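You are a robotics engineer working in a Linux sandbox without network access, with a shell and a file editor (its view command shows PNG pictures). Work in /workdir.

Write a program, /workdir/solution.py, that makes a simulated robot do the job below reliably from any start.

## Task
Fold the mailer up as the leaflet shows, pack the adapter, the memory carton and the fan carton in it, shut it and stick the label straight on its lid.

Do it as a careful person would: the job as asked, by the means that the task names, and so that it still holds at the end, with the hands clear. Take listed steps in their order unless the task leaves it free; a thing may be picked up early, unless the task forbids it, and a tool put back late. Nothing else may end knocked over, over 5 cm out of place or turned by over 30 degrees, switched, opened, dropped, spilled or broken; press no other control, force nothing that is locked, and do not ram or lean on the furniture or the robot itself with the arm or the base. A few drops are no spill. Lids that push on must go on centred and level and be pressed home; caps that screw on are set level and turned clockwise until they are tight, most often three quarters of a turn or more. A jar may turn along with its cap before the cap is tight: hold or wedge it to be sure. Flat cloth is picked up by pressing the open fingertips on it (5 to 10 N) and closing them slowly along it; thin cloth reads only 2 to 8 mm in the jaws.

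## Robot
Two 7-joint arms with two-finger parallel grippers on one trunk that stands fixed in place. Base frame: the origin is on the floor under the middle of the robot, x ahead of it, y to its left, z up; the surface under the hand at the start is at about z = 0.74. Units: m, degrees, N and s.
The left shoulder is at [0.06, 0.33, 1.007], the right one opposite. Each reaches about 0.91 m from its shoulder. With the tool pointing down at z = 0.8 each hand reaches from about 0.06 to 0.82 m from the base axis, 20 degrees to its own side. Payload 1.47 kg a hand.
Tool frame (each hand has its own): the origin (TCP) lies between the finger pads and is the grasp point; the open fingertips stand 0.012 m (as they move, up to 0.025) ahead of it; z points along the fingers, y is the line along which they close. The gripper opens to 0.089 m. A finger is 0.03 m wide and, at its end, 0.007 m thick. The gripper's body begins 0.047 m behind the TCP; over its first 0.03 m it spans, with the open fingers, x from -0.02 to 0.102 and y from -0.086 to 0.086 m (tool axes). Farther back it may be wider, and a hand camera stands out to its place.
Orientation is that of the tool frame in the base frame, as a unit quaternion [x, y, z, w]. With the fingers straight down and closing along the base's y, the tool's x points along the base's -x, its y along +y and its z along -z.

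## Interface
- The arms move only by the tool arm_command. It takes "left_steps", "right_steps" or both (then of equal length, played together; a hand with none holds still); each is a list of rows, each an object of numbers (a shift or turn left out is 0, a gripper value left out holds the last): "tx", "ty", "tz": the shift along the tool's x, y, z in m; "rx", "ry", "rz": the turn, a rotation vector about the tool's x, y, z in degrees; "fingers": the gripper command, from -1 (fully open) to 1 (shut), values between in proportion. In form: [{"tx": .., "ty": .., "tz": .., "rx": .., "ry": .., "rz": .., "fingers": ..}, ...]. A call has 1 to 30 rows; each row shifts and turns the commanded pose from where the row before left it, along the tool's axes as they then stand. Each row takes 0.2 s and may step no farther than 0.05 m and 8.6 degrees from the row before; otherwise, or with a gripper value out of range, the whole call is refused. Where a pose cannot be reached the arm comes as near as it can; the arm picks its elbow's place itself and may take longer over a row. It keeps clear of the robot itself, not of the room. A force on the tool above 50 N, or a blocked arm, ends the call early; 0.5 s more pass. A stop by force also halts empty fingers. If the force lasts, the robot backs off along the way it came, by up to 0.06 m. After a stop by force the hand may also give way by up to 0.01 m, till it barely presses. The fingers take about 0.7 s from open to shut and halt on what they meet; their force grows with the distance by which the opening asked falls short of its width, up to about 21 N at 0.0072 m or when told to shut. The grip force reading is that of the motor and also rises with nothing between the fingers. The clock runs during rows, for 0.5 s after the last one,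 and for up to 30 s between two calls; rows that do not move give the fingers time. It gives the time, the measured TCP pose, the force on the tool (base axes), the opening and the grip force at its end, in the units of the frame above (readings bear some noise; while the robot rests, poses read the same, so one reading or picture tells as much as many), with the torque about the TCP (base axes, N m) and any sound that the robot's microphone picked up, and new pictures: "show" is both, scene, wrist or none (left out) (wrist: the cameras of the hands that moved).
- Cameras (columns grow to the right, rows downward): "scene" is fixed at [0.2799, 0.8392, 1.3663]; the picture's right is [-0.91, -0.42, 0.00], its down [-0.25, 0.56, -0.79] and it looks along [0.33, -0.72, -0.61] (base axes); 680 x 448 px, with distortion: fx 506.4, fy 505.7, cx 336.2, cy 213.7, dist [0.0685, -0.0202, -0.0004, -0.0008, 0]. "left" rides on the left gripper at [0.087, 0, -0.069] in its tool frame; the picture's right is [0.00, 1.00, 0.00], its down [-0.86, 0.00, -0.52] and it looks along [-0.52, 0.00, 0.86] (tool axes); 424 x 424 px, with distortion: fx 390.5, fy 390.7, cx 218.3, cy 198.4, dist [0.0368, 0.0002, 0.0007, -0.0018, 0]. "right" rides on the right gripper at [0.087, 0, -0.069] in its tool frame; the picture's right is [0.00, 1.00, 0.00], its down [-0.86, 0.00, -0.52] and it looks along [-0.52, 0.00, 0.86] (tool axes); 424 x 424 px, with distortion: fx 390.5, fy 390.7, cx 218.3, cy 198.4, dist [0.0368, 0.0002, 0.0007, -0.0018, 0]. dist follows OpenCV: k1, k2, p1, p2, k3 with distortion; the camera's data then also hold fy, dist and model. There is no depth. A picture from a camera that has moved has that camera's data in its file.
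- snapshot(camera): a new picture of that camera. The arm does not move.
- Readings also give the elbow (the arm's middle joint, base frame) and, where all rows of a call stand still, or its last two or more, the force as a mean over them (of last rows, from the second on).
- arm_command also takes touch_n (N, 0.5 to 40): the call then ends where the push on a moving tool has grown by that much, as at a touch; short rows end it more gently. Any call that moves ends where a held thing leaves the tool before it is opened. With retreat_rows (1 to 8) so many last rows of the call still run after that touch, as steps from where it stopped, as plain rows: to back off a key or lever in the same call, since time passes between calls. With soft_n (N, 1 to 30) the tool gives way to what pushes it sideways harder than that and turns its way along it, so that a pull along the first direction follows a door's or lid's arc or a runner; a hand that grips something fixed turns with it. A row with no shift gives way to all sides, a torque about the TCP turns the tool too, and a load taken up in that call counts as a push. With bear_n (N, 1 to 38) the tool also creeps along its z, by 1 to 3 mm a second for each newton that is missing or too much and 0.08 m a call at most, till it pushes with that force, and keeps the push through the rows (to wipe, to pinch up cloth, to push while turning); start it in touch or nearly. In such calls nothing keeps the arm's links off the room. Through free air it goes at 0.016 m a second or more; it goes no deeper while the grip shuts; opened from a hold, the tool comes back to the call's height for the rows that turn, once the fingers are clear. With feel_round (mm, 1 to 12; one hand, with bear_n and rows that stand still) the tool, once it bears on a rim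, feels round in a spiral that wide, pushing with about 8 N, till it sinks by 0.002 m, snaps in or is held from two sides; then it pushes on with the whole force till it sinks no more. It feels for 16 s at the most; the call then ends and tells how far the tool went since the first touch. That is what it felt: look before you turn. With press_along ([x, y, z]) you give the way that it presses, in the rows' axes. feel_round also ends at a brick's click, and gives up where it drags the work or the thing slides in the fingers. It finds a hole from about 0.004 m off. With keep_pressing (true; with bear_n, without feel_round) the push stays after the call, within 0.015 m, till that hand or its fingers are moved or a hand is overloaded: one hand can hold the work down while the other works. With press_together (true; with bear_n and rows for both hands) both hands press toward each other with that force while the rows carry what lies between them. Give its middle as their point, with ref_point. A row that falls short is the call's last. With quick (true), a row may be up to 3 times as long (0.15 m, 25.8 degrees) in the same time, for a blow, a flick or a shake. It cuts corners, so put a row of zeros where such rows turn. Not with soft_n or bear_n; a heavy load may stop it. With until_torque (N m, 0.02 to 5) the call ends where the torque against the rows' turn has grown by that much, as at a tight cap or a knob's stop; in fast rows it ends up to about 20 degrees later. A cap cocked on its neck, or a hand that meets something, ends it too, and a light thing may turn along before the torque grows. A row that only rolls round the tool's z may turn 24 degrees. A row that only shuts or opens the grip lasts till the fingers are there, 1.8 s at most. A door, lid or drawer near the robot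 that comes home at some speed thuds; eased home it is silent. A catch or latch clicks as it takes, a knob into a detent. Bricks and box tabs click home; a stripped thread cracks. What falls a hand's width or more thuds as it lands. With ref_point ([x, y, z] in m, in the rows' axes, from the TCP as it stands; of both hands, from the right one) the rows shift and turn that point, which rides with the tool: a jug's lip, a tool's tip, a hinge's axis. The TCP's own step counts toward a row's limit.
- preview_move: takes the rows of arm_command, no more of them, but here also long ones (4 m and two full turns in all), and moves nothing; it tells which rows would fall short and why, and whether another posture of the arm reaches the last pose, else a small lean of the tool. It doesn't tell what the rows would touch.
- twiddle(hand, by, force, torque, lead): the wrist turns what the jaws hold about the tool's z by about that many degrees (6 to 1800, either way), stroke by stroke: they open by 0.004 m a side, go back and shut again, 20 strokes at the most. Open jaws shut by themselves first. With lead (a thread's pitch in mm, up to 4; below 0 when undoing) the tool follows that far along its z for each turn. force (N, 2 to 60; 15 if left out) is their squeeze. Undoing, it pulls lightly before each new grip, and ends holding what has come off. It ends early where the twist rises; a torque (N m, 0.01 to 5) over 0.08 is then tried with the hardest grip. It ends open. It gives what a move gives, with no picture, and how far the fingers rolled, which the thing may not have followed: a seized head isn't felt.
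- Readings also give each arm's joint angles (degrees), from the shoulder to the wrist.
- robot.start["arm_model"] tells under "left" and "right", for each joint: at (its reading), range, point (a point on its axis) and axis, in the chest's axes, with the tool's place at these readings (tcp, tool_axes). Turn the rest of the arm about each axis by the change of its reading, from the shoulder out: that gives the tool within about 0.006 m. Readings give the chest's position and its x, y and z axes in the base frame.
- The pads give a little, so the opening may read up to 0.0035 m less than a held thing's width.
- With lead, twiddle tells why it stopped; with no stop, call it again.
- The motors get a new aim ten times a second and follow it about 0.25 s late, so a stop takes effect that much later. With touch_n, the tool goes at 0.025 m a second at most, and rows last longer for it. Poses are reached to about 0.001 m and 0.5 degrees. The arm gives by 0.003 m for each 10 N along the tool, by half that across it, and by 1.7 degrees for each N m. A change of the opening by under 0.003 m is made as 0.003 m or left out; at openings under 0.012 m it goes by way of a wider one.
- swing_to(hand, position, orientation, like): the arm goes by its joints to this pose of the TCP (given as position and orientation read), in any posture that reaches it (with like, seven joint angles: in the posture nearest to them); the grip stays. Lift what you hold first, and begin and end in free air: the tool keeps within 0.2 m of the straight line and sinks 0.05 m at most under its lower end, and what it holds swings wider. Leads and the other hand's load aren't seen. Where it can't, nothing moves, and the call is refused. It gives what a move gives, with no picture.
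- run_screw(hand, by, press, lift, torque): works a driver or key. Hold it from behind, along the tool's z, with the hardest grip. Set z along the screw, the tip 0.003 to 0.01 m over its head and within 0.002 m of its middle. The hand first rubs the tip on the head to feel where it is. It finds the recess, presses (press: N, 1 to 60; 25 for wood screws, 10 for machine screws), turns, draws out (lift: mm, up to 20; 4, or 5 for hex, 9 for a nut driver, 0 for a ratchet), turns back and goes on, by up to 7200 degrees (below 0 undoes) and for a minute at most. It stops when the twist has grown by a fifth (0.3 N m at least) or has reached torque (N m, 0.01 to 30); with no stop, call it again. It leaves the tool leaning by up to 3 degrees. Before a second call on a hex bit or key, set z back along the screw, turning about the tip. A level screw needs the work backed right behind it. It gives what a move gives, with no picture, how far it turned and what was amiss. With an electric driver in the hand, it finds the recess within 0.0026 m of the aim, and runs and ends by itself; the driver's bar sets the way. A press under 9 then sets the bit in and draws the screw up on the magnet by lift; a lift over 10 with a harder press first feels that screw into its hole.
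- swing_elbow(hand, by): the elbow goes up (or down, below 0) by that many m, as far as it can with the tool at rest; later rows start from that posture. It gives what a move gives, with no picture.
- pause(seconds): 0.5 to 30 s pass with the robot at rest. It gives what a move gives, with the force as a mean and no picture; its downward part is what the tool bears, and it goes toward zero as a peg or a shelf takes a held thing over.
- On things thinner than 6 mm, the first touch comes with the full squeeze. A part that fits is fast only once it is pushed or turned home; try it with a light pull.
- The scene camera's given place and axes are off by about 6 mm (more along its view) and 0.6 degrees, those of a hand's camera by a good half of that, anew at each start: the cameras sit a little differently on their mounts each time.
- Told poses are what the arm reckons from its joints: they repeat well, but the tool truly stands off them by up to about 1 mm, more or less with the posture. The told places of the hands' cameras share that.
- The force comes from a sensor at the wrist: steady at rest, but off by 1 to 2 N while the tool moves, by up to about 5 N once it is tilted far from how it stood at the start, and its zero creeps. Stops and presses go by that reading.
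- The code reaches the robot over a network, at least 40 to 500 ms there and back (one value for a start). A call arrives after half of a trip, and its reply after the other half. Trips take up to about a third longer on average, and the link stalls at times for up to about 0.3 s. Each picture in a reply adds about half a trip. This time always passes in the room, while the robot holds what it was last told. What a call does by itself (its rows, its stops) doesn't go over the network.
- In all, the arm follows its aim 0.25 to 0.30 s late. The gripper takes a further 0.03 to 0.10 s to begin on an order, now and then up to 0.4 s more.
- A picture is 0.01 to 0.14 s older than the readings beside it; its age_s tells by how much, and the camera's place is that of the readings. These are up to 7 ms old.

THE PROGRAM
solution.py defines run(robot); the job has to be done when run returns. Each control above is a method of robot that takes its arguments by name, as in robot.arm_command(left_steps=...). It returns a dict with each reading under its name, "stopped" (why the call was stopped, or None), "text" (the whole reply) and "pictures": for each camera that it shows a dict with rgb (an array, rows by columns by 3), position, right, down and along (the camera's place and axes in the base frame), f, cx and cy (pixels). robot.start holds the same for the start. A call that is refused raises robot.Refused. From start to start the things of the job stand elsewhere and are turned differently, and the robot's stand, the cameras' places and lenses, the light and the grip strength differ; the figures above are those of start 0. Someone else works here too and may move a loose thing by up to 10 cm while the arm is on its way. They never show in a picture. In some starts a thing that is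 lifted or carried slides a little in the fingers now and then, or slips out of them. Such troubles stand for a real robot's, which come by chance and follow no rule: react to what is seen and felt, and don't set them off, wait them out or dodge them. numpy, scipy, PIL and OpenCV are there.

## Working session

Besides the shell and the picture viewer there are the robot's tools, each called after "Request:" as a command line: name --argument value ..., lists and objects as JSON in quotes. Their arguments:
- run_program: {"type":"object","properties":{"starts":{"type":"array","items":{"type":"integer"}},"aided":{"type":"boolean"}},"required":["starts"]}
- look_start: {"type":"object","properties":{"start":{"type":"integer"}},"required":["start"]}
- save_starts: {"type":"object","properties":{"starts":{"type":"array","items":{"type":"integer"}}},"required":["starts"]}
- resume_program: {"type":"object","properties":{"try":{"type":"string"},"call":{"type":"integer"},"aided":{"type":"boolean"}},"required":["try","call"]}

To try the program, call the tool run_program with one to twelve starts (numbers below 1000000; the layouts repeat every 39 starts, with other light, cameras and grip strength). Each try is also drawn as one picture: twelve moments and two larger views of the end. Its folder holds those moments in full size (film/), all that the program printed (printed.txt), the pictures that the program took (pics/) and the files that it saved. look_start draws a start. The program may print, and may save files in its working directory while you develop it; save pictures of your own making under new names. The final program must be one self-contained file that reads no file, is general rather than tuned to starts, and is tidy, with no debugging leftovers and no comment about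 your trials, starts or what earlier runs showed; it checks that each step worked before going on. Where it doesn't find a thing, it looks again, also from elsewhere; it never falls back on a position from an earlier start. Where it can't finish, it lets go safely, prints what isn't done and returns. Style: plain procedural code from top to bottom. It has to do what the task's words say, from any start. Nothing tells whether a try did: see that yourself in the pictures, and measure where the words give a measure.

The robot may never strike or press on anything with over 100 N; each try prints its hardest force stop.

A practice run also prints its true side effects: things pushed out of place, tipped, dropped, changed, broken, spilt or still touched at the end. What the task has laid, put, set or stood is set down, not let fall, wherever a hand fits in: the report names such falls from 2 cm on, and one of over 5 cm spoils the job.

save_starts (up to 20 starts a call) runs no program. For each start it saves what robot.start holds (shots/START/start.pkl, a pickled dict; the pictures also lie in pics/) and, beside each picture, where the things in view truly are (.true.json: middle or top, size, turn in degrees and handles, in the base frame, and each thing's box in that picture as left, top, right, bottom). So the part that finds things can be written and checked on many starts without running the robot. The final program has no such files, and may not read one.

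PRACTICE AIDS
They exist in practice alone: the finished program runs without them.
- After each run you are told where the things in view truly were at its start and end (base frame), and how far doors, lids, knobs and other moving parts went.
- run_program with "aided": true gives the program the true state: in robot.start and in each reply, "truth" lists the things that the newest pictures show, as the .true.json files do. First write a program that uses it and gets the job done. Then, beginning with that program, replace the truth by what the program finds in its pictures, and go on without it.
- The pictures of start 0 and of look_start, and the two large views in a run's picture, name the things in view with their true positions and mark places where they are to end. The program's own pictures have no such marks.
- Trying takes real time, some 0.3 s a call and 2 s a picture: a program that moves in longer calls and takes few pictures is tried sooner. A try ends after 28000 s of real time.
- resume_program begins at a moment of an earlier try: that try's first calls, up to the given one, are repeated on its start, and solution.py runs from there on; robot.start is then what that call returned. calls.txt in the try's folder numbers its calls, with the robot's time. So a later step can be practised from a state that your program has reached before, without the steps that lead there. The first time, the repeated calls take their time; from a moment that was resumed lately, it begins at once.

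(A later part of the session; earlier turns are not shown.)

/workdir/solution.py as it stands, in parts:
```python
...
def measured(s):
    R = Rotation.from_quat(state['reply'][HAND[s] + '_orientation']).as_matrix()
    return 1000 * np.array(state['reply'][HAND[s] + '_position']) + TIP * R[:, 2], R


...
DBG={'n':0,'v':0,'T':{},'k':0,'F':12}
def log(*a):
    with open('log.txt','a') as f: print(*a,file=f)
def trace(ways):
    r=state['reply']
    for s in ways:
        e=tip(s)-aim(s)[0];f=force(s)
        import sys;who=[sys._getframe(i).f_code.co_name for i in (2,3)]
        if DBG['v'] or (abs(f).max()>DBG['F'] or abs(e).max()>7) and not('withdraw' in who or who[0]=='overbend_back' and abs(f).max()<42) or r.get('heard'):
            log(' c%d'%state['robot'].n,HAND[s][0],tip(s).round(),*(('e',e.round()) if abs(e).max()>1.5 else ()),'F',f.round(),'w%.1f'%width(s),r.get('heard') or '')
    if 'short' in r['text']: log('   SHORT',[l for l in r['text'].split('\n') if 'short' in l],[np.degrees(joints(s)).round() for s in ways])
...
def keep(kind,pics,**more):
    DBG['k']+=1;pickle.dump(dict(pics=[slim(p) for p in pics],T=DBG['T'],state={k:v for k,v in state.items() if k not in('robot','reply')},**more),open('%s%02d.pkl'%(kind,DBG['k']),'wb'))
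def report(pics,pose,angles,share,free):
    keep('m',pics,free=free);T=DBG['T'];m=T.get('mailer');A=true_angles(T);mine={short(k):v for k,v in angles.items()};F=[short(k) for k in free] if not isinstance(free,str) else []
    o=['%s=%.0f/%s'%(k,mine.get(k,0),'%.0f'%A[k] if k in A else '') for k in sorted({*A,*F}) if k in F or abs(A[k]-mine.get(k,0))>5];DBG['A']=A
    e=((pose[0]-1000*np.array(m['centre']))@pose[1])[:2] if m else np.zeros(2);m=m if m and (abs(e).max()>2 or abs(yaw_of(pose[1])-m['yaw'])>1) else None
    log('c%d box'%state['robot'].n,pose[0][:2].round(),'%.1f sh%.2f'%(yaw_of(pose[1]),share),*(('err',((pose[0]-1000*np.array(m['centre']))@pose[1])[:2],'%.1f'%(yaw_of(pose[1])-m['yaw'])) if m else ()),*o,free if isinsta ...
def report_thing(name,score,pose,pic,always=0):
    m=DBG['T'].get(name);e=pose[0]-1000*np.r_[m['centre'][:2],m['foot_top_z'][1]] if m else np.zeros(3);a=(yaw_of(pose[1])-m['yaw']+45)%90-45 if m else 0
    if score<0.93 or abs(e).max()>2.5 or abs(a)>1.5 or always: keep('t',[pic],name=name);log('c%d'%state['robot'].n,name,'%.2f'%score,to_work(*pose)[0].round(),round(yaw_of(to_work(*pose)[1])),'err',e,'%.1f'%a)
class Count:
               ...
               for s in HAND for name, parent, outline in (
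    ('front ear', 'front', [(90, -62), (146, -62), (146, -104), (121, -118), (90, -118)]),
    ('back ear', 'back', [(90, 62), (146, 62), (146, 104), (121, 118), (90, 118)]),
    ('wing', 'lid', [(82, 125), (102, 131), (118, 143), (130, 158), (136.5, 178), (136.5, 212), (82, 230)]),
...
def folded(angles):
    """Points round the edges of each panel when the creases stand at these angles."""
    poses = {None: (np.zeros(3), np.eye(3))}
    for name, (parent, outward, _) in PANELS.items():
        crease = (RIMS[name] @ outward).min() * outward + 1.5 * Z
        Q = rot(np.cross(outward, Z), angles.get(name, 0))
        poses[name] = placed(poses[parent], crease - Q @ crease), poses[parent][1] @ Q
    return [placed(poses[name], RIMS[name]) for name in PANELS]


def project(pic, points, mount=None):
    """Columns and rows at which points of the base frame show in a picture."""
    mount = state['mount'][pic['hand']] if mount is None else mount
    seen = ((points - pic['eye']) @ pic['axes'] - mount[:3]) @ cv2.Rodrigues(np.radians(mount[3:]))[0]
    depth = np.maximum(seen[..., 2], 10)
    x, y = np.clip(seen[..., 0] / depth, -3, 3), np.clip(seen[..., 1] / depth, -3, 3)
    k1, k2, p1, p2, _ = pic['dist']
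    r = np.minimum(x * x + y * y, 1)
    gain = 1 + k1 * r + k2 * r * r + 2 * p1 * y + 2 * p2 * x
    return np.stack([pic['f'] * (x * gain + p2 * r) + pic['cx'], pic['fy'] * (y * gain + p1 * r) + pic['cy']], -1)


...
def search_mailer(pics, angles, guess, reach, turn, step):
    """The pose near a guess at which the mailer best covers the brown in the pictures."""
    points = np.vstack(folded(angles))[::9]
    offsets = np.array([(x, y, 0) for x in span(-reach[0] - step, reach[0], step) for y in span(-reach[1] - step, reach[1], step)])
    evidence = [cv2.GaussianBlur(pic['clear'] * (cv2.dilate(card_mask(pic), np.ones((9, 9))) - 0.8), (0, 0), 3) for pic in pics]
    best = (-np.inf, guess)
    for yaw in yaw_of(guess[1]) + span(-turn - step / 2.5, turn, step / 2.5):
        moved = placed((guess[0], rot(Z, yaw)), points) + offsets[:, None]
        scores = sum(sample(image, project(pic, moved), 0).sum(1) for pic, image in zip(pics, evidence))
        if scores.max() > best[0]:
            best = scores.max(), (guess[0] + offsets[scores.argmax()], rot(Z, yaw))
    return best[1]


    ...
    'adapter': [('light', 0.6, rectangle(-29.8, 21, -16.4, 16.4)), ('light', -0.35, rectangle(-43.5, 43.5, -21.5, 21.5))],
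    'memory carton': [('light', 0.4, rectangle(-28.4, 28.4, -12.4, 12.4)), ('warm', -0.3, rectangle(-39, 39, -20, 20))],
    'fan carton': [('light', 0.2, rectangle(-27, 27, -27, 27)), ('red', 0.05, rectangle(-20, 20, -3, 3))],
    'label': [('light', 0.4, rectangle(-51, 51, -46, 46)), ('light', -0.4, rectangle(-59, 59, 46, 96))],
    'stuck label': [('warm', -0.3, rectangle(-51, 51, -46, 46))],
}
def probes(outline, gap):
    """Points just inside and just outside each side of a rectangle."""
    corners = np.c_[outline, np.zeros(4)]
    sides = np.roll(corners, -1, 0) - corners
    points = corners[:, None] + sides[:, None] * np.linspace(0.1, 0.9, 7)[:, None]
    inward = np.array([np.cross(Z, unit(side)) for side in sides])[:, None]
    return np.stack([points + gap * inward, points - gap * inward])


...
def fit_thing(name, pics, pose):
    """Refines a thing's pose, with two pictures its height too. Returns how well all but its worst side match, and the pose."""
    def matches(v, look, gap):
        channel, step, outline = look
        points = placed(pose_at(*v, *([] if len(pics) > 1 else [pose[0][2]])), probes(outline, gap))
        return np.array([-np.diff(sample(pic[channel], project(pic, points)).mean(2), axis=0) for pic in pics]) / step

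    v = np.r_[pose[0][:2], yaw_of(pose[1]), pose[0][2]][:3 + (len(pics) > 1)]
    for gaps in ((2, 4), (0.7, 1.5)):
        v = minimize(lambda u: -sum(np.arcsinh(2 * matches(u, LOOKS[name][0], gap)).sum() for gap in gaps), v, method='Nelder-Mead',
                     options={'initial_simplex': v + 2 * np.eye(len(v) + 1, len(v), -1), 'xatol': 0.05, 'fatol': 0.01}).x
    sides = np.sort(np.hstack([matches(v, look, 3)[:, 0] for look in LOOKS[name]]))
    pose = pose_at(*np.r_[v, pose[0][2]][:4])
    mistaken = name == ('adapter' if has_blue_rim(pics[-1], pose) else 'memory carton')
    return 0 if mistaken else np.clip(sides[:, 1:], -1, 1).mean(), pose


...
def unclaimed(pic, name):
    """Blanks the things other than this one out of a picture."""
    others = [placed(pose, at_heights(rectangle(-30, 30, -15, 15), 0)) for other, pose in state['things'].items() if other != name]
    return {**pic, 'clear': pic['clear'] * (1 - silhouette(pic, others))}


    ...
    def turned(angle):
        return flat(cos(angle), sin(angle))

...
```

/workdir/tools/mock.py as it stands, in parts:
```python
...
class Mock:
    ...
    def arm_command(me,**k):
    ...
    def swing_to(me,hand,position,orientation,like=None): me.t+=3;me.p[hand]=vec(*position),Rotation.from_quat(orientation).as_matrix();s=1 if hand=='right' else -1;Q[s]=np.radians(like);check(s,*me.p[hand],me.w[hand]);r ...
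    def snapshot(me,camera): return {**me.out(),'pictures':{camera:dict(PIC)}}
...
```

```bash
cd /workdir && cp solution.py /tmp/old_solution.py && cat > src/a_motion.py <<'E'
"""Folds a mailer from its flat blank, packs three items in it, shuts it and sticks the label on its lid.

Lengths are in mm and angles in degrees (joint angles in radians). A pose is a pair of a place and a matrix of axes.
A hand is named by its side s, and its place is that of its shut fingertips. Hand poses are given in the work frame,
which lies in the middle of the mailer's base: x to the right, y toward the lid, z up. A way is a list of hand poses,
each with an opening of the fingers if that changes. Poses of the mailer and of the things are in the base frame.
"""
import re
from contextlib import suppress

import cv2
import numpy as np
from scipy.ndimage import map_coordinates
from scipy.optimize import minimize
from scipy.spatial.transform import Rotation

X, Y, Z = np.eye(3)
LEFT, RIGHT = -1, 1
HAND = {LEFT: 'left', RIGHT: 'right'}
BENCH = (740 * Z, np.eye(3))
TIP = 24.2      # how far the shut fingertips stand ahead of the TCP
OPEN = 89       # the widest opening
HIGH_UP = 300   # a height at which a hand clears the upright lid
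TRIES = 4

state = {}      # the robot, its last reply and all that has been seen; set up by begin()


class Trouble(Exception):
    """A step did not work."""


class FellShort(Trouble):
    """An arm could not take a pose."""


# ---------------------------------------------------------------- Geometry

def vec(*numbers):
    return np.array(numbers, float)


def unit(v):
    return np.asarray(v, float) / np.linalg.norm(v)


def cos(angle):
    return np.cos(np.radians(angle))


def sin(angle):
    return np.sin(np.radians(angle))


def rot(axis, angle):
    return cv2.Rodrigues(unit(axis) * np.radians(angle))[0]


def rotvec(R):
    return Rotation.from_matrix(R).as_rotvec()


def yaw_of(R):
    return np.degrees(np.arctan2(R[1, 0], R[0, 0]))


def pose_at(x, y, yaw, z=BENCH[0][2]):
    return vec(x, y, z), rot(Z, yaw)


def placed(pose, points):
    return pose[0] + points @ pose[1].T


def shifted(pose, by):
    return pose[0] + by, pose[1]


def hinged(pose, point, axis, angle):
    Q = rot(axis, angle)
    return point + Q @ (pose[0] - point), Q @ pose[1]


def between(a, b, share):
    return a[0] + (b[0] - a[0]) * share, a[1] @ cv2.Rodrigues(rotvec(a[1].T @ b[1]) * share)[0]


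def span(a, b, step):
    """Even steps from a (left out) to b."""
    return np.linspace(a, b, max(1, int(np.ceil(abs(b - a) / step))) + 1)[1:]


def poses_toward(a, b, step, turn):
    """Even poses from a (left out) to b, no farther apart than this step and this turn."""
    angle = np.degrees(np.linalg.norm(rotvec(a[1].T @ b[1])))
    count = max(1, np.ceil(max(np.linalg.norm(b[0] - a[0]) / step, angle / turn) - 1e-6))
    return [between(a, b, share) for share in span(0, 1, 1 / count)]


def rectangle(x0, x1, y0, y1):
    return [(x0, y0), (x1, y0), (x1, y1), (x0, y1)]


def along_outline(outline, step):
    ends = np.array(outline, float)
    return np.array([a + (b - a) * share for a, b in zip(ends, np.roll(ends, -1, 0))
                     for share in span(0, 1, step / np.linalg.norm(b - a))])


def at_heights(points, *heights):
    return np.vstack([np.c_[points, np.full(len(points), z)] for z in heights])


def ori(z, x):
    """Tool axes with the fingers along z and the camera as near x as can be."""
    z = unit(z)
    x = unit(x - z * np.dot(x, z))
    return np.stack([x, np.cross(z, x), z], 1)


def leaning(s, out, near, camera):
    """Tool axes that point down, with the wrist tipped out to its own side and toward the robot by these angles."""
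    return ori(rot(X, near) @ vec(-s * sin(out), 0, -cos(out)), camera)


def shortening(opening):
    """How far the fingertips stand behind their shut place at this opening."""
    return 54.26 - np.sqrt(55 ** 2 - (opening / 2 - 9) ** 2)


def to_base(t, R):
    origin, axes = state['frame']
    return origin + axes @ t, axes @ R


def to_work(p, R):
    origin, axes = state['frame']
    return (p - origin) @ axes, axes.T @ R


# ---------------------------------------------------------------- The arms' postures

LINKS = np.array([(0, 0, 0), (0, 0, 293), (52.5, 0, 0), (-77.5, 0, 342.5), (0, 0, 0), (-76, 0, 97),
                  (0, 0, 149.8 + TIP)])
LOW = np.radians([-175, -116, -175, -3, -175, -95, -175])
HIGH = np.radians([175, 118, 175, 181, 175, 178, 175])
POSTURES = ((0, 0, 70), (-35, 0, 70), (35, 0, 70), (0, 70, 50), (0, -70, 50), (0, 120, -40), (0, -120, -40))


def shoulder(s):
    return vec(60, -330 * s, 1007)


def forward(s, q):
    """Fingertip place, tool axes, Jacobian and joint places of an arm."""
    R, p, places, axes = np.eye(3), shoulder(s), [], []
    for j in range(7):
        places.append(p)
        c, n = np.cos(q[j]), np.sin(q[j])
        if j % 2:
            axes.append(R[:, 1])
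            R = R @ np.array([[c, 0, n], [0, 1, 0], [-n, 0, c]])
        else:
            axes.append(s * R[:, 2])
            R = R @ np.array([[c, -s * n, 0], [s * n, c, 0], [0, 0, 1]])
        p = p + R @ LINKS[j]
    places, axes = np.array(places), np.array(axes)
    return p, R * [-1, -1, 1], np.vstack([np.cross(axes, p - places).T, 300 * axes.T]), places


def inverse(s, goal, q, rounds=40):
    """Joint angles near q that reach a pose of the base frame, or None."""
    for _ in range(rounds):
        p, R, J, _ = forward(s, q)
        miss = np.r_[goal[0] - p, 300 * cv2.Rodrigues(goal[1] @ R.T)[0].ravel()]
        if miss @ miss < 1:
            return q
        change = J.T @ np.linalg.solve(J @ J.T + (10 + 0.3 * miss @ miss) * np.eye(6), miss)
        q = np.clip(q + change * min(1, 0.4 / abs(change).max()), LOW + 0.05, HIGH - 0.05)
    return None


def awkwardness(s, q):
    """Grows near joint limits and singular postures, with a stretched arm, a low elbow and a low or flipped wrist."""
    if q is None:
        return np.inf
    J, places = forward(s, q)[2:]
    near = np.maximum(0, 0.6 - np.minimum(q - LOW, HIGH - q)) / 0.3
    stiff = max(0, 60 - np.linalg.svd(J, compute_uv=False)[-1]) / 18
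    stretched = max(0, 0.95 - q[3]) / 0.2
    elbow = (1300 - places[3][2]) / 60 + abs(q[2]) / 3
    wrist = max(0, 900 - places[5][2]) / 40 + 2 * (q[5] < 0)
    return near @ near + stiff ** 2 + stretched ** 2 + elbow + wrist


def posture_for(s, way):
    """The least awkwardness with which an arm follows a whole way, and the joint angles to begin it with."""
    way = [to_base(*pose[:2]) for pose in way]
    dense = [pose for a, b in zip(way, way[1:]) for pose in poses_toward(a, b, 30, 6)]
    x, y, _ = way[0][0] - shoulder(s)
    bearing = s * np.degrees(np.arctan2(y, x))
    best = (np.inf, None)
    for swivel, wrist, pitch in POSTURES:
        for roll in (-90, 90):
            q = first = inverse(s, way[0], np.radians([bearing - swivel, 15, swivel, 110, wrist, pitch, roll]))
            worst = awkwardness(s, q)
            for pose in dense:
                if worst >= best[0]:
                    break
                q = inverse(s, pose, q, 12)
                worst = max(worst, awkwardness(s, q))
            if worst < best[0]:
                best = (worst, first)
    return best


def easiest(choices, ways_of, handicap=0):
    """The choice (a hand and more arguments of ways_of) whose ways go most easily; later ones bear a handicap."""
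    costs = [posture_for(choice[0], sum(ways_of(*choice), []))[0] + k * handicap for k, choice in enumerate(choices)]
    return choices[np.argmin(costs)]


def from_shoulder(s, t):
    return (t - to_work(shoulder(s), np.eye(3))[0]) * [1, 1, 0]


def radial(s, t):
    return unit(from_shoulder(s, t))


def drawn_in(s, t, reach=540):
    """The place t, drawn toward the shoulder till it is within easy reach."""
    return t - radial(s, t) * max(0, np.linalg.norm(from_shoulder(s, t)) - reach)


def hover(s):
    """Where a hand waits, beside and above the mailer."""
    return drawn_in(s, vec(230 * s, -40, HIGH_UP))


def above(t, height=HIGH_UP):
    return vec(t[0], t[1], max(t[2], height))


# ---------------------------------------------------------------- Readings and moves

def reading(s, what):
    return np.array(state['reply'][f'{HAND[s]}_{what}'])


def measured(s):
    """The measured pose of a hand in the base frame."""
    R = Rotation.from_quat(reading(s, 'orientation')).as_matrix()
    return 1000 * reading(s, 'position') + TIP * R[:, 2], R


def aim(s):
    """The commanded pose of a hand."""
    return to_work(*state['aim'][s])


def tip(s):
    """The measured place of a hand."""
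    return to_work(*measured(s))[0]


def width(s):
    return 1000 * reading(s, 'width')


def command(s, rows, **options):
    state['reply'] = state['robot'].arm_command(**{HAND[s] + '_steps': rows}, **options)
    return state['reply']


def fingers(opening):
    return {} if opening is None else {'fingers': float(np.clip(1 - opening / 44.45, -1, 1))}


def row(a, b):
    """The command row that leads from one pose to the next."""
    shift = a[1].T @ (b[0] - a[0] - TIP * (b[1][:, 2] - a[1][:, 2])) / 1000
    turn = np.degrees(rotvec(a[1].T @ b[1]))
    return dict(zip(('tx', 'ty', 'tz', 'rx', 'ry', 'rz'), np.r_[shift, turn].tolist()), **fingers(b[2]))


def path(s, way, step=35, turn=7, laden=False, **options):
    """Takes a hand along a way. Returns whether a touch ended it."""
    poses = [state['aim'][s]]
    for pose in way:
        opening = pose[2] if len(pose) > 2 else None
        poses += [(p, R, opening) for p, R in poses_toward(poses[-1], to_base(*pose[:2]), step, turn)]
    poses = poses[1:]
    while poses:
        rows = [row(a, b) for a, b in zip([state['aim'][s]] + poses, poses[:30])]
        reply = command(s, rows, **options)
        stopped, short = reply['stopped'], 'short' in reply['text']
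        state['aim'][s] = measured(s) if stopped or short else poses[len(rows) - 1][:2]
        trace([s])  #D
        if short:
            raise FellShort('an arm fell short of its aim')
        if stopped and 'left the tool' in stopped:
            if laden:
                raise Trouble('a thing slipped out of the fingers')
            # Card that springs away from the fingers also ends a call: go on from that row.
            rest = poses[int((re.findall(r'row (\d+)', stopped) or [len(rows)])[0]) - 1:]
            return path(s, [(*to_work(p, R), opening) for p, R, opening in rest], step, turn, **options)
        if stopped:
            if 'as much as was asked' not in stopped:
                raise Trouble('a hand met something')
            return True
        poses = poses[30:]
    return False


def go(s, t, R=None, opening=None, **options):
    return path(s, [(t, aim(s)[1] if R is None else R, opening)], **options)


def grip(s, opening):
    """Drives the fingers to an opening. Returns the width at which they halt."""
    command(s, [fingers(opening)])
    trace([s])  #D
    return width(s)


def pause(seconds):
    state['reply'] = state['robot'].pause(seconds=seconds)


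def swing(s, pose, q):
    """Takes an arm by its joints to a pose, in the posture nearest to q."""
    p, R = to_base(*pose)
    state['reply'] = state['robot'].swing_to(hand=HAND[s], position=((p - TIP * R[:, 2]) / 1000).tolist(),
                                             orientation=Rotation.from_matrix(R).as_quat().tolist(),
                                             like=np.degrees(q).tolist())
    state['aim'][s] = measured(s) if state['reply']['stopped'] else (p, R)
    trace([s])  #D


def enter(s, way, opening, via=None):
    """Brings a raised hand to the start of a way, in a posture that suits all of it."""
    via = (hover(s) if via is None else via, way[0][1])
    _, q = posture_for(s, [via] + way)
    if q is None:
        raise Trouble('a place is out of reach')
    if _ > 6: log('enter', s, 'cost %.1f' % _, np.degrees(q).round())  #D
    try:
        swing(s, via, q)
    except state['robot'].Refused:
        log('refused', state['robot'].n)  #D
        go(s, aim(s)[0] + [80 * s, 0, 100])
        swing(s, shifted(via, [80 * s, 0, 100]), q)
        go(s, *via)
    go(s, *way[0][:2], opening, step=45)


def withdraw(s, distance=70):
    """Draws a hand back along its fingers."""
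    t, R = aim(s)
    with suppress(FellShort):
        go(s, t - distance * R[:, 2])
    state['aim'][s] = measured(s)


def park(s):
    """Raises a hand and takes it aside; where the arm cannot go straight, it changes its posture."""
    try:
        go(s, above(aim(s)[0], 200), step=45)
        go(s, hover(s), opening=OPEN, step=45)
    except FellShort:
        with suppress(FellShort):
            go(s, above(aim(s)[0]))
        enter(s, [(hover(s), ori(-Z, Y))], OPEN)


def press(s, t, push, level=False):
    """Presses down at t and keeps pressing; with level, the hand rolls till both fingers bear."""
    go(s, t + 8 * Z)
    if not go(s, t - 15 * Z, touch_n=4):
        raise Trouble('the fingers felt no card')
    twist = 0
    for _ in range(4 if level else 1):
        down = (-Z @ aim(s)[1]).tolist()
        command(s, [{'rx': 2 * twist}] + [{}] * 5, bear_n=push, keep_pressing=True, press_along=down)
        if state['reply']['stopped']: log('press', _, state['reply']['stopped'][:150])  #D
        state['aim'][s] = measured(s)
        twist = float(reading(s, 'torque') @ state['aim'][s][1][:, 0])
    if state['reply']['stopped']:
        raise Trouble('the card gave way under the fingers')
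E
cat > src/b_vision.py <<'E'


# ---------------------------------------------------------------- The shapes of the mailer and the things

# The blank, panel by panel: the panel it hangs on, the way it extends from its crease, its outline.
PANELS = {
    'base': (None, Y, rectangle(-93.2, 93.2, -59, 59)),
    'front': ('base', -Y, rectangle(-90, 90, -121.5, -59)),
    'back': ('base', Y, rectangle(-90, 90, 59, 121.8)),
    'lid': ('back', Y, rectangle(-82, 82, 121.8, 236.5)),
    'flap': ('lid', Y, [(78, 236.5), (78, 277), (72, 289), (60, 295), (-60, 295), (-72, 289), (-78, 277),
                        (-78, 236.5)]),
}
SIDE_PANELS = (
    ('front ear', 'front', [(90, -62), (146, -62), (146, -104), (121, -118), (90, -118)]),
    ('back ear', 'back', [(90, 62), (146, 62), (146, 104), (121, 118), (90, 118)]),
    ('wing', 'lid', [(82, 125), (102, 131), (118, 143), (130, 158), (136.5, 178), (136.5, 212), (82, 230)]),
    ('outer', 'base', rectangle(93.2, 156.3, -60.5, 60.5)),
    ('top', 'outer', rectangle(156.3, 163.1, -58, 58)),
    ('inner', 'top', rectangle(163.1, 226.8, -57, 57)),
)
PANELS.update({(name, s): (parent if parent in PANELS else (parent, s), s * X, [(s * x, y) for x, y in outline])
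               for s in HAND for name, parent, outline in SIDE_PANELS})
RIMS = {name: at_heights(along_outline(outline, 7), 0, 3) for name, (_, _, outline) in PANELS.items()}

ITEMS = {'adapter': (88, 44, 24), 'memory carton': (78, 40, 17), 'fan carton': (54, 54, 18)}
TRAY_HEIGHT, FEEDER_HEIGHT = 6, 75

# How the things look from above: rectangles, each with the channel that steps at its border and by how much.
LOOKS = {
    'adapter': [('light', 0.6, rectangle(-29.8, 21, -16.4, 16.4)),
                ('light', -0.35, rectangle(-43.5, 43.5, -21.5, 21.5))],
    'memory carton': [('light', 0.4, rectangle(-28.4, 28.4, -12.4, 12.4)), ('warm', -0.3, rectangle(-39, 39, -20, 20))],
    'fan carton': [('light', 0.2, rectangle(-27, 27, -27, 27)), ('red', 0.05, rectangle(-20, 20, -3, 3))],
    'label': [('light', 0.4, rectangle(-51, 51, -46, 46)), ('light', -0.4, rectangle(-59, 59, 46, 96))],
    'stuck label': [('warm', -0.3, rectangle(-51, 51, -46, 46))],
}
UNPRINTED = {'adapter': ('light', -0.35), 'memory carton': ('warm', -0.3), 'fan carton': ('light', 0.2)}


def folded(angles):
    """Points round the edges of each panel when the creases stand at these angles."""
    poses = {None: (np.zeros(3), np.eye(3))}
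    for name, (parent, outward, _) in PANELS.items():
        crease = (RIMS[name] @ outward).min() * outward + 1.5 * Z
        Q = rot(np.cross(outward, Z), angles.get(name, 0))
        poses[name] = placed(poses[parent], crease - Q @ crease), poses[parent][1] @ Q
    return [placed(poses[name], RIMS[name]) for name in PANELS]


def faces(name):
    """The faces of a thing that may be up: one that has been lifted may have tumbled."""
    return ('top', 'bottom', 'side') if name in state['lifted'] else ('top',)


def size(name):
    """Length, width and height of an item as it lies."""
    long, wide, high = ITEMS[name]
    return vec(long, high, wide) if state['face'][name] == 'side' else vec(long, wide, high)


def top_outline(name):
    x, y, _ = size(name) / 2
    return rectangle(-x, x, -y, y)


def looks(name):
    return LOOKS[name] if state['face'][name] == 'top' else [(*UNPRINTED[name], top_outline(name))]


def hand_parts(s):
    """Corner points of a gripper's body and camera, then of its fingers, in the base frame."""
    gap, end = width(s) / 2, -shortening(width(s))
    parts = [at_heights(rectangle(-28, 28, -62, 62), -72, -200), at_heights(rectangle(-55, 105, -25, 25), -92, -146)]
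    for side in (1, -1):
        pad = at_heights(rectangle(-17, 17, side * gap, side * (gap + 14)), end + 1, end - 41)
        knuckle = at_heights(rectangle(-20, 20, side * gap, side * (gap + 50)), end - 61)
        parts += [pad, np.vstack([pad[4:], knuckle])]
    return [placed(measured(s), part) for part in parts]


# ---------------------------------------------------------------- Reading pictures

BROWN, BLUE = 0.29, -0.25   # how much warmer than the grey bench card and the memory carton look, at the least
MATCH = 0.8                 # the score from which a thing counts as found


def project(pic, points, mount=None):
    """Columns and rows at which points of the base frame show in a picture."""
    mount = state['mount'][pic['hand']] if mount is None else mount
    seen = ((points - pic['eye']) @ pic['axes'] - mount[:3]) @ cv2.Rodrigues(np.radians(mount[3:]))[0]
    depth = np.maximum(seen[..., 2], 10)
    x, y = np.clip(seen[..., 0] / depth, -3, 3), np.clip(seen[..., 1] / depth, -3, 3)
    k1, k2, p1, p2, _ = pic['dist']
    r = np.minimum(x * x + y * y, 1)
    gain = 1 + k1 * r + k2 * r * r + 2 * p1 * y + 2 * p2 * x
    return np.stack([pic['f'] * (x * gain + p2 * r) + pic['cx'], pic['fy'] * (y * gain + p1 * r) + pic['cy']], -1)


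def sample(image, pixels, order=1):
    return map_coordinates(image, [pixels[..., 1], pixels[..., 0]], order=order)


def silhouette(pic, parts):
    mask = np.zeros(pic['rgb'].shape[:2], np.uint8)
    for points in parts:
        cv2.fillConvexPoly(mask, cv2.convexHull(np.int32(16 * project(pic, points))), 1, shift=4)
    return mask


def develop(s, pic, hidden):
    """Adds to a picture its colour channels and the mask of the pixels that the hidden parts leave clear."""
    logs = np.log(cv2.GaussianBlur(np.float32(pic['rgb']), (0, 0), 0.7) + 4)
    pic.update(light=logs.mean(2), warm=logs[..., 0] - logs[..., 2], red=logs[..., 0] - logs[..., 1], hand=s,
               eye=1000 * np.array(pic['position']), axes=np.stack([pic['right'], pic['down'], pic['along']], 1))
    pic['clear'] = np.float32(1 - cv2.dilate(silhouette(pic, hidden), np.ones((25, 25))))
    return pic


def tint(pic):
    return pic['warm'] - state['grey'][pic['hand']]


def card_mask(pic):
    mask = cv2.medianBlur(np.uint8(tint(pic) > BROWN), 3)
    return cv2.medianBlur(cv2.morphologyEx(mask, cv2.MORPH_CLOSE, np.ones((3, 3))), 3)


def near_card(pic):
    return cv2.dilate(card_mask(pic), np.ones((9, 9)))


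def signed_distance(mask):
    inside, outside = (cv2.distanceTransform(m, cv2.DIST_L2, 5) for m in (mask, 1 - mask))
    return np.where(mask, 0.5 - np.minimum(inside, 99), np.minimum(outside, 99) - 0.5)


def on_outline(pic, parts):
    """Which points of these parts show in a picture as the border of their silhouette."""
    pixels = project(pic, np.vstack(parts))
    outline = signed_distance(cv2.morphologyEx(silhouette(pic, parts), cv2.MORPH_CLOSE, np.ones((5, 5))))
    return ((sample(outline, pixels) > -1.2) & (sample(pic['clear'], pixels) > 0.99)
            & (pixels.min(1) > 4) & (pixels.max(1) < len(outline) - 5))


def search_mailer(pics, angles, guess, reach, turn, step):
    """The pose near a guess at which the mailer best covers the brown in the pictures."""
    points = np.vstack(folded(angles))[::9]
    xs, ys = (span(-far - step, far, step) for far in reach)
    offsets = np.array([(x, y, 0) for x in xs for y in ys])
    evidence = [cv2.GaussianBlur(pic['clear'] * (near_card(pic) - 0.8), (0, 0), 3) for pic in pics]
    best = (-np.inf, guess)
    for yaw in yaw_of(guess[1]) + span(-turn - step / 2.5, turn, step / 2.5):
        moved = placed((guess[0], rot(Z, yaw)), points) + offsets[:, None]
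        scores = sum(sample(image, project(pic, moved), 0).sum(1) for pic, image in zip(pics, evidence))
        if scores.max() > best[0]:
            best = scores.max(), (guess[0] + offsets[scores.argmax()], rot(Z, yaw))
    return best[1]


def fit_mailer(pics, angles, pose, free=(), calibrate=False):
    """Fits the mailer's outline to the pictures. Returns its pose, its angles and the share of the outline that fits.

    The unknowns are x, y, yaw, the blur of the outline, the free creases and, with calibrate, the cameras' mounts.
    """
    fields = [signed_distance(card_mask(pic)) for pic in pics]
    first = np.r_[pose[0][:2], yaw_of(pose[1]), 0, [angles.get(name, 0) for name in free], np.zeros(12 * calibrate)]
    spread = np.r_[200, 200, 60, 0.1, [25] * len(free), [2, 2, 3, 0.25, 0.25, 0.25] * 2 * calibrate]

    def parts(v):
        return [placed(pose_at(*v[:3]), rim) for rim in folded({**angles, **dict(zip(free, v[4:]))})]

    def mounts(v):
        return {LEFT: v[-12:-6], RIGHT: v[-6:]} if calibrate else state['mount']

    def misses(v, chosen):
        points = np.vstack(parts(v))
        return np.concatenate([sample(field, project(pic, points[k], mounts(v)[pic['hand']])) + v[3]
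                               for pic, field, k in zip(pics, fields, chosen)])

    v, nudges = first.copy(), np.diag(np.minimum(spread / 2, 0.6))
    for tolerance in (20, 20, 12, 8, 5, 3, 2, 2, 1.5, 1.5):
        state['mount'], shape = mounts(v), parts(v)
        chosen = [on_outline(pic, shape) for pic in pics]
        miss = misses(v, chosen)
        if len(miss) < 30:
            return pose, angles, 0
        J = np.stack([(misses(v + d, chosen) - misses(v - d, chosen)) / (2 * d.sum()) for d in nudges], 1)
        weighted = J.T * 0.25 / (1 + (miss / tolerance) ** 2)
        v = v - np.linalg.solve(weighted @ J + np.diag(spread ** -2.0), weighted @ miss + (v - first) / spread ** 2)
    return pose_at(*v[:3]), {**angles, **dict(zip(free, v[4:]))}, np.mean(abs(miss) < 3)


def fit_creases(pics, angles, pose, free):
    """Like fit_mailer, but also hunts down, one by one, the creases that stand far from their supposed angles."""
    evidence = [pic['clear'] * (card_mask(pic) - 0.5) for pic in pics]

    def cover(change):
        shape = [placed(pose, rim) for rim in folded({**angles, **change})]
        return sum((image * silhouette(pic, shape)).sum() for pic, image in zip(pics, evidence))

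    for _ in range(8):
        pose, angles, share = found = fit_mailer(pics, angles, pose, free)
        change = max(({name: angle} for name in list(PANELS)[1:]
                      for angle in [*range(-45, 111, 11), *(angles.get(name, 0) + vec(-5, 5))]), key=cover)
        if cover(change) < cover({}) + (150 if share > 0.9 else 30):
            break
        angles, free = {**angles, **change}, list({**dict.fromkeys(free), **change})
    return found


def find_edge(pics):
    """The pose of the bench's near edge (y points inward), where its grey gives way to the floor, and its score."""
    depths, across = np.arange(200.0, 600, 3), np.arange(-600.0, 600, 15)
    grid = np.array([[(x, y, 0) for x in across] for y in depths])
    maps = [(pic, np.clip(cv2.blur(tint(pic), (5, 5)), 0, 0.2), pic['clear'] * (1 - near_card(pic))) for pic in pics]
    best = (-np.inf, None)
    for yaw in np.arange(-135.0, -45):
        pose, scores = pose_at(0, 0, yaw), 0
        for pic, warm, usable in maps:
            near, far = (project(pic, placed(pose, grid + by * Y)) for by in (-6, 6))
            steps = sample(warm, near, 0) - sample(warm, far, 0)
            scores += (steps * sample(usable, near, 0) * sample(usable, far, 0)).sum(1)
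        if scores.max() > best[0]:
            best = scores.max(), (placed(pose, depths[scores.argmax()] * Y), pose[1])
    return best[1], best[0]


def probes(outline, gap):
    """Points just inside and just outside each side of a rectangle."""
    ends = at_heights(outline, 0)
    sides = np.roll(ends, -1, 0) - ends
    points = ends[:, None] + sides[:, None] * np.linspace(0.1, 0.9, 7)[:, None]
    inward = np.array([np.cross(Z, unit(side)) for side in sides])[:, None]
    return np.stack([points + gap * inward, points - gap * inward])


def search_thing(name, pic, near, reach):
    """The score and the pose of the best match for a thing within reach of a point at the height of its top."""
    cell, border = 2.5, 50
    count = int(reach / cell)
    cells = 2 * count + 1
    steps = np.arange(-count - border, count + border + 1) * cell
    pixels = project(pic, near + np.stack(np.meshgrid(steps, steps, 0, indexing='ij'), -1)[:, :, 0])
    clear = sample(pic['clear'], pixels) > 0.99
    maps = {channel: np.where(clear, sample(pic[channel], pixels), np.nan) for channel, _, _ in looks(name)}
    best = (-np.inf, None)
    for yaw in range(0, 360, 6):
        R, matches = rot(Z, yaw), []
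        for channel, step, outline in looks(name):
            for side in np.rint(probes(outline, 3) @ R.T / cell + border).astype(int).swapaxes(0, 1):
                inside, outside = (sum(maps[channel][i:i + cells, j:j + cells] for i, j, _ in half) for half in side)
                matches.append(np.clip(np.nan_to_num(inside - outside) / (7 * step), -1, 1))
        scores = np.mean(matches, 0)
        i, j = np.unravel_index(scores.argmax(), scores.shape)
        if scores[i, j] > best[0]:
            best = scores[i, j], (near + cell * vec(i - count, j - count, 0), R)
    return best


def colour_fits(name, pic, pose):
    """Whether the ends of an item have its colour: the memory carton's are blue, the others' neither blue nor brown."""
    end = size(name)[0] / 2 - 5
    points = np.array([(x, y, 0) for x in (-end, end) for y in range(-5, 6)])
    warmth = sample(tint(pic), project(pic, placed(pose, points))).mean()
    return warmth < BLUE if name == 'memory carton' else BLUE < warmth < BROWN


def fit_thing(name, pics, pose):
    """Refines a thing's pose, with two pictures its height too. Returns its score and the pose."""
    def pose_of(v):
        return pose_at(*np.r_[v, pose[0][2]][:4])

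    def matches(v, look, gap):
        channel, step, outline = look
        points = placed(pose_of(v), probes(outline, gap))
        return np.array([np.subtract(*sample(pic[channel], project(pic, points)).mean(2)) for pic in pics]) / step

    def cost(v, gaps):
        return -sum(np.arcsinh(2 * matches(v, looks(name)[0], gap)).sum() for gap in gaps)

    v = np.r_[pose[0][:2], yaw_of(pose[1]), pose[0][2]][:3 + (len(pics) > 1)]
    for gaps in ((2, 4), (0.7, 1.5)):
        options = {'initial_simplex': v + 2 * np.eye(len(v) + 1, len(v), -1), 'xatol': 0.05, 'fatol': 0.01}
        v = minimize(cost, v, args=(gaps,), method='Nelder-Mead', options=options).x
    if name in ITEMS and not colour_fits(name, pics[-1], pose_of(v)):
        return 0, pose_of(v)
    # Of two rectangles one side may be lost in shadow; a single one is judged by its worst sides.
    sides = np.clip(np.sort(np.hstack([matches(v, look, 3) for look in looks(name)])), -1, 1)
    return (sides[:, 1:] if len(looks(name)) > 1 else sides[:, :2]).mean(), pose_of(v)


def unclaimed(pic, name):
    """Blanks the things other than this one out of a picture."""
    core = at_heights(rectangle(-30, 30, -15, 15), 0)
    others = [placed(pose, core) for other, pose in state['things'].items() if other != name]
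    return {**pic, 'clear': pic['clear'] * (1 - silhouette(pic, others))}
E
cat > src/b_zlook.py <<'E'


# ---------------------------------------------------------------- Looking

EYE, EYE_TILT = vec(87, 0, -69 - TIP), 31.2

# Where things are looked for: ahead of the mailer and out to their side of it.
SEARCH_SPOTS = ((110, 310), (260, 290), (-30, 340), (130, 470), (60, 170))


def gaze(eye, target, top):
    """The hand pose that puts its camera at eye, looking at target, with the picture's top toward top."""
    R = ori(target - eye, top) @ rot(Y, EYE_TILT)
    return eye - R @ EYE, R


def picture(s):
    pic = state['robot'].snapshot(camera=HAND[s])['pictures'][HAND[s]]
    return develop(s, pic, hand_parts(s)[2:] + hand_parts(-s))


def look(s, eyes, target, turns=(0, -70, 70)):
    """Takes a picture of the target from each of these places, with the easiest of these turns of the camera."""
    def ways_of(s, turn):
        return [[gaze(eye, target, rot(Z, turn) @ radial(s, eyes[0])) for eye in eyes]]

    way, = ways_of(*easiest([(s, turn) for turn in turns], ways_of))
    enter(s, way, OPEN, above(way[0][0]))
    pics = []
    for pose in way:
        go(s, *pose)
        pics.append(picture(s))
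    if aim(s)[0][2] < HIGH_UP:
        go(s, above(aim(s)[0]), step=45)
    return pics


def look_aside(s):
    return look(s, [vec(520, -470 * s, 520)], vec(620, -410 * s, 0), [0])


def survey():
    """Finds the flat blank and the bench's edge, and learns how the hand cameras sit on their mounts."""
    state['mount'] = {s: np.zeros(6) for s in HAND}
    pics = look_aside(LEFT) + look_aside(RIGHT)
    for s in HAND:
        pics += look(s, [vec(500, -150 * s, 520)], vec(560, -110 * s, 0), [0])
        warmths = np.concatenate([pic['warm'][pic['clear'] > 0] for pic in pics if pic['hand'] == s])
        state['grey'][s] = np.percentile(warmths, 20)
    pose = search_mailer(pics, {}, pose_at(520, 0, -90), (220, 440), 64, 20)
    middle = to_work(*pose)[0]
    for s in HAND:
        look_aside(-s)
        for turn in (-75, 75):
            pics += look(s, [middle - 60 * radial(s, middle) + 380 * Z], middle - 10 * X, [turn])
    pose, _, share = fit_mailer(pics, {}, pose, calibrate=True)
    state['edge'], score = find_edge(pics)
    report(pics, pose, {}, share, 'edge %.0f %.0f %.1f' % (state['edge'][0][:2] @ state['edge'][1][:2, 1], yaw_of(state['edge'][1]) + 90, score))  #D
    if share < 0.7 or score < 2:
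        raise Trouble('the flat mailer was not found')
    state['frame'] = pose
    park(RIGHT)


def locate(*free, hands=(LEFT, RIGHT)):
    """Finds the mailer anew, with the angles of these creases. A wing's angle shows only from above."""
    for eye in (vec(290, -10, 430), vec(210, -90, 520)):
        pose, angles, pics = state['frame'], state['angles'], []
        for s in hands:
            overhead = [vec(80 * s, -110, 430)] if ('wing', s) in free or len(hands) < 2 else []
            pics += look(s, overhead + [drawn_in(s, eye * [s, 1, 1], 510)], vec(0, 25, 55), [0])
        if fit_mailer(pics, angles, pose, free)[2] < 0.7:
            pose = search_mailer(pics, angles, pose, (130, 130), 48, 10)
        pose, angles, share = fit_creases(pics, angles, pose, free)
        report(pics, pose, angles, share, free)  #D
        if share > MATCH:
            state['frame'], state['angles'] = pose, angles
            return
    raise Trouble('the mailer was not found')


def check_creases(least):
    """Finds the mailer anew and checks that these creases stand at these angles or more."""
    locate(*least)
    if any(state['angles'][name] < angle for name, angle in least.items()):
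        raise Trouble('the card has sprung back')


def confirm(s, **angles):
    """Checks through the camera of an idle hand that the mailer has not moved; these creases may have turned."""
    pic = picture(s)
    pose, _, share = fit_mailer([pic], {**state['angles'], **angles}, state['frame'], angles)
    t, R = to_work(*pose)
    DBG.setdefault('cf', []).append('%.1f/%.1f/%.0f' % (np.linalg.norm(t), yaw_of(R), 100 * share))  #D
    if share < 0.85 or np.linalg.norm(t) > 4: keep('c', [pic], free=angles)  #D
    if share < 0.45 or np.linalg.norm(t) > 7 or abs(yaw_of(R)) > 3.5:
        raise Trouble('the mailer has moved')


def viewpoint(s, spot, share, aside, height):
    """A place over a spot of the base frame, drawn by this share toward where the arm moves most freely."""
    inward = vec(500, -300 * s, spot[2]) - spot
    return to_work(spot + share * inward + [aside * np.sign(560 - spot[0]), 0, height], np.eye(3))[0]


def look_round(s, name, spot):
    """Looks for a thing round a spot at the height of its top and measures it from close by. Gives its pose or None."""
    pic, = look(s, [viewpoint(s, spot, 0.4, 0, 450)], viewpoint(s, spot, 0, 0, 0))
    score, pose = search_thing(name, unclaimed(pic, name), spot, 240)
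    if score < 0.55 or (abs(to_work(*pose)[0][:2]) < (90, 60)).all():
        return None
    over_the_box = state['angles'] and abs(viewpoint(s, pose[0], 0.25, 0, 0)[0]) <= 240
    high = 400 if over_the_box else 250
    eyes = [viewpoint(s, pose[0], 0.25, 130, high), viewpoint(s, pose[0], 0.25, 0, high + 10)]
    pics = look(s, eyes, to_work(*pose)[0])
    score, pose = fit_thing(name, pics, search_thing(name, pics[1], pose[0], 20)[1])
    report_thing(name, score, pose, pics[1], state['face'][name] != 'top')  #D
    return pose if score > MATCH and -12 < pose[0][2] - spot[2] < 6 else None


def find_thing(name):
    """Looks for a thing where it was last seen, then round about. Returns the pose of its top."""
    s = RIGHT if name == 'label' else LEFT
    spots = [state['frame'][0] + [x, -s * y, 0] for x, y in SEARCH_SPOTS]
    if name in state['things']:
        spots.insert(0, state['things'].pop(name)[0])
    for face in faces(name):
        state['face'][name] = face
        top = BENCH[0][2] + (FEEDER_HEIGHT if name == 'label' else TRAY_HEIGHT + size(name)[2])
        for x, y, _ in spots:
            pose = look_round(s, name, vec(x, y, top))
            if pose:
                state['things'][name] = pose
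                return pose
    raise Trouble(f'the {name} was not found')
E
```

```text
(no output)
```

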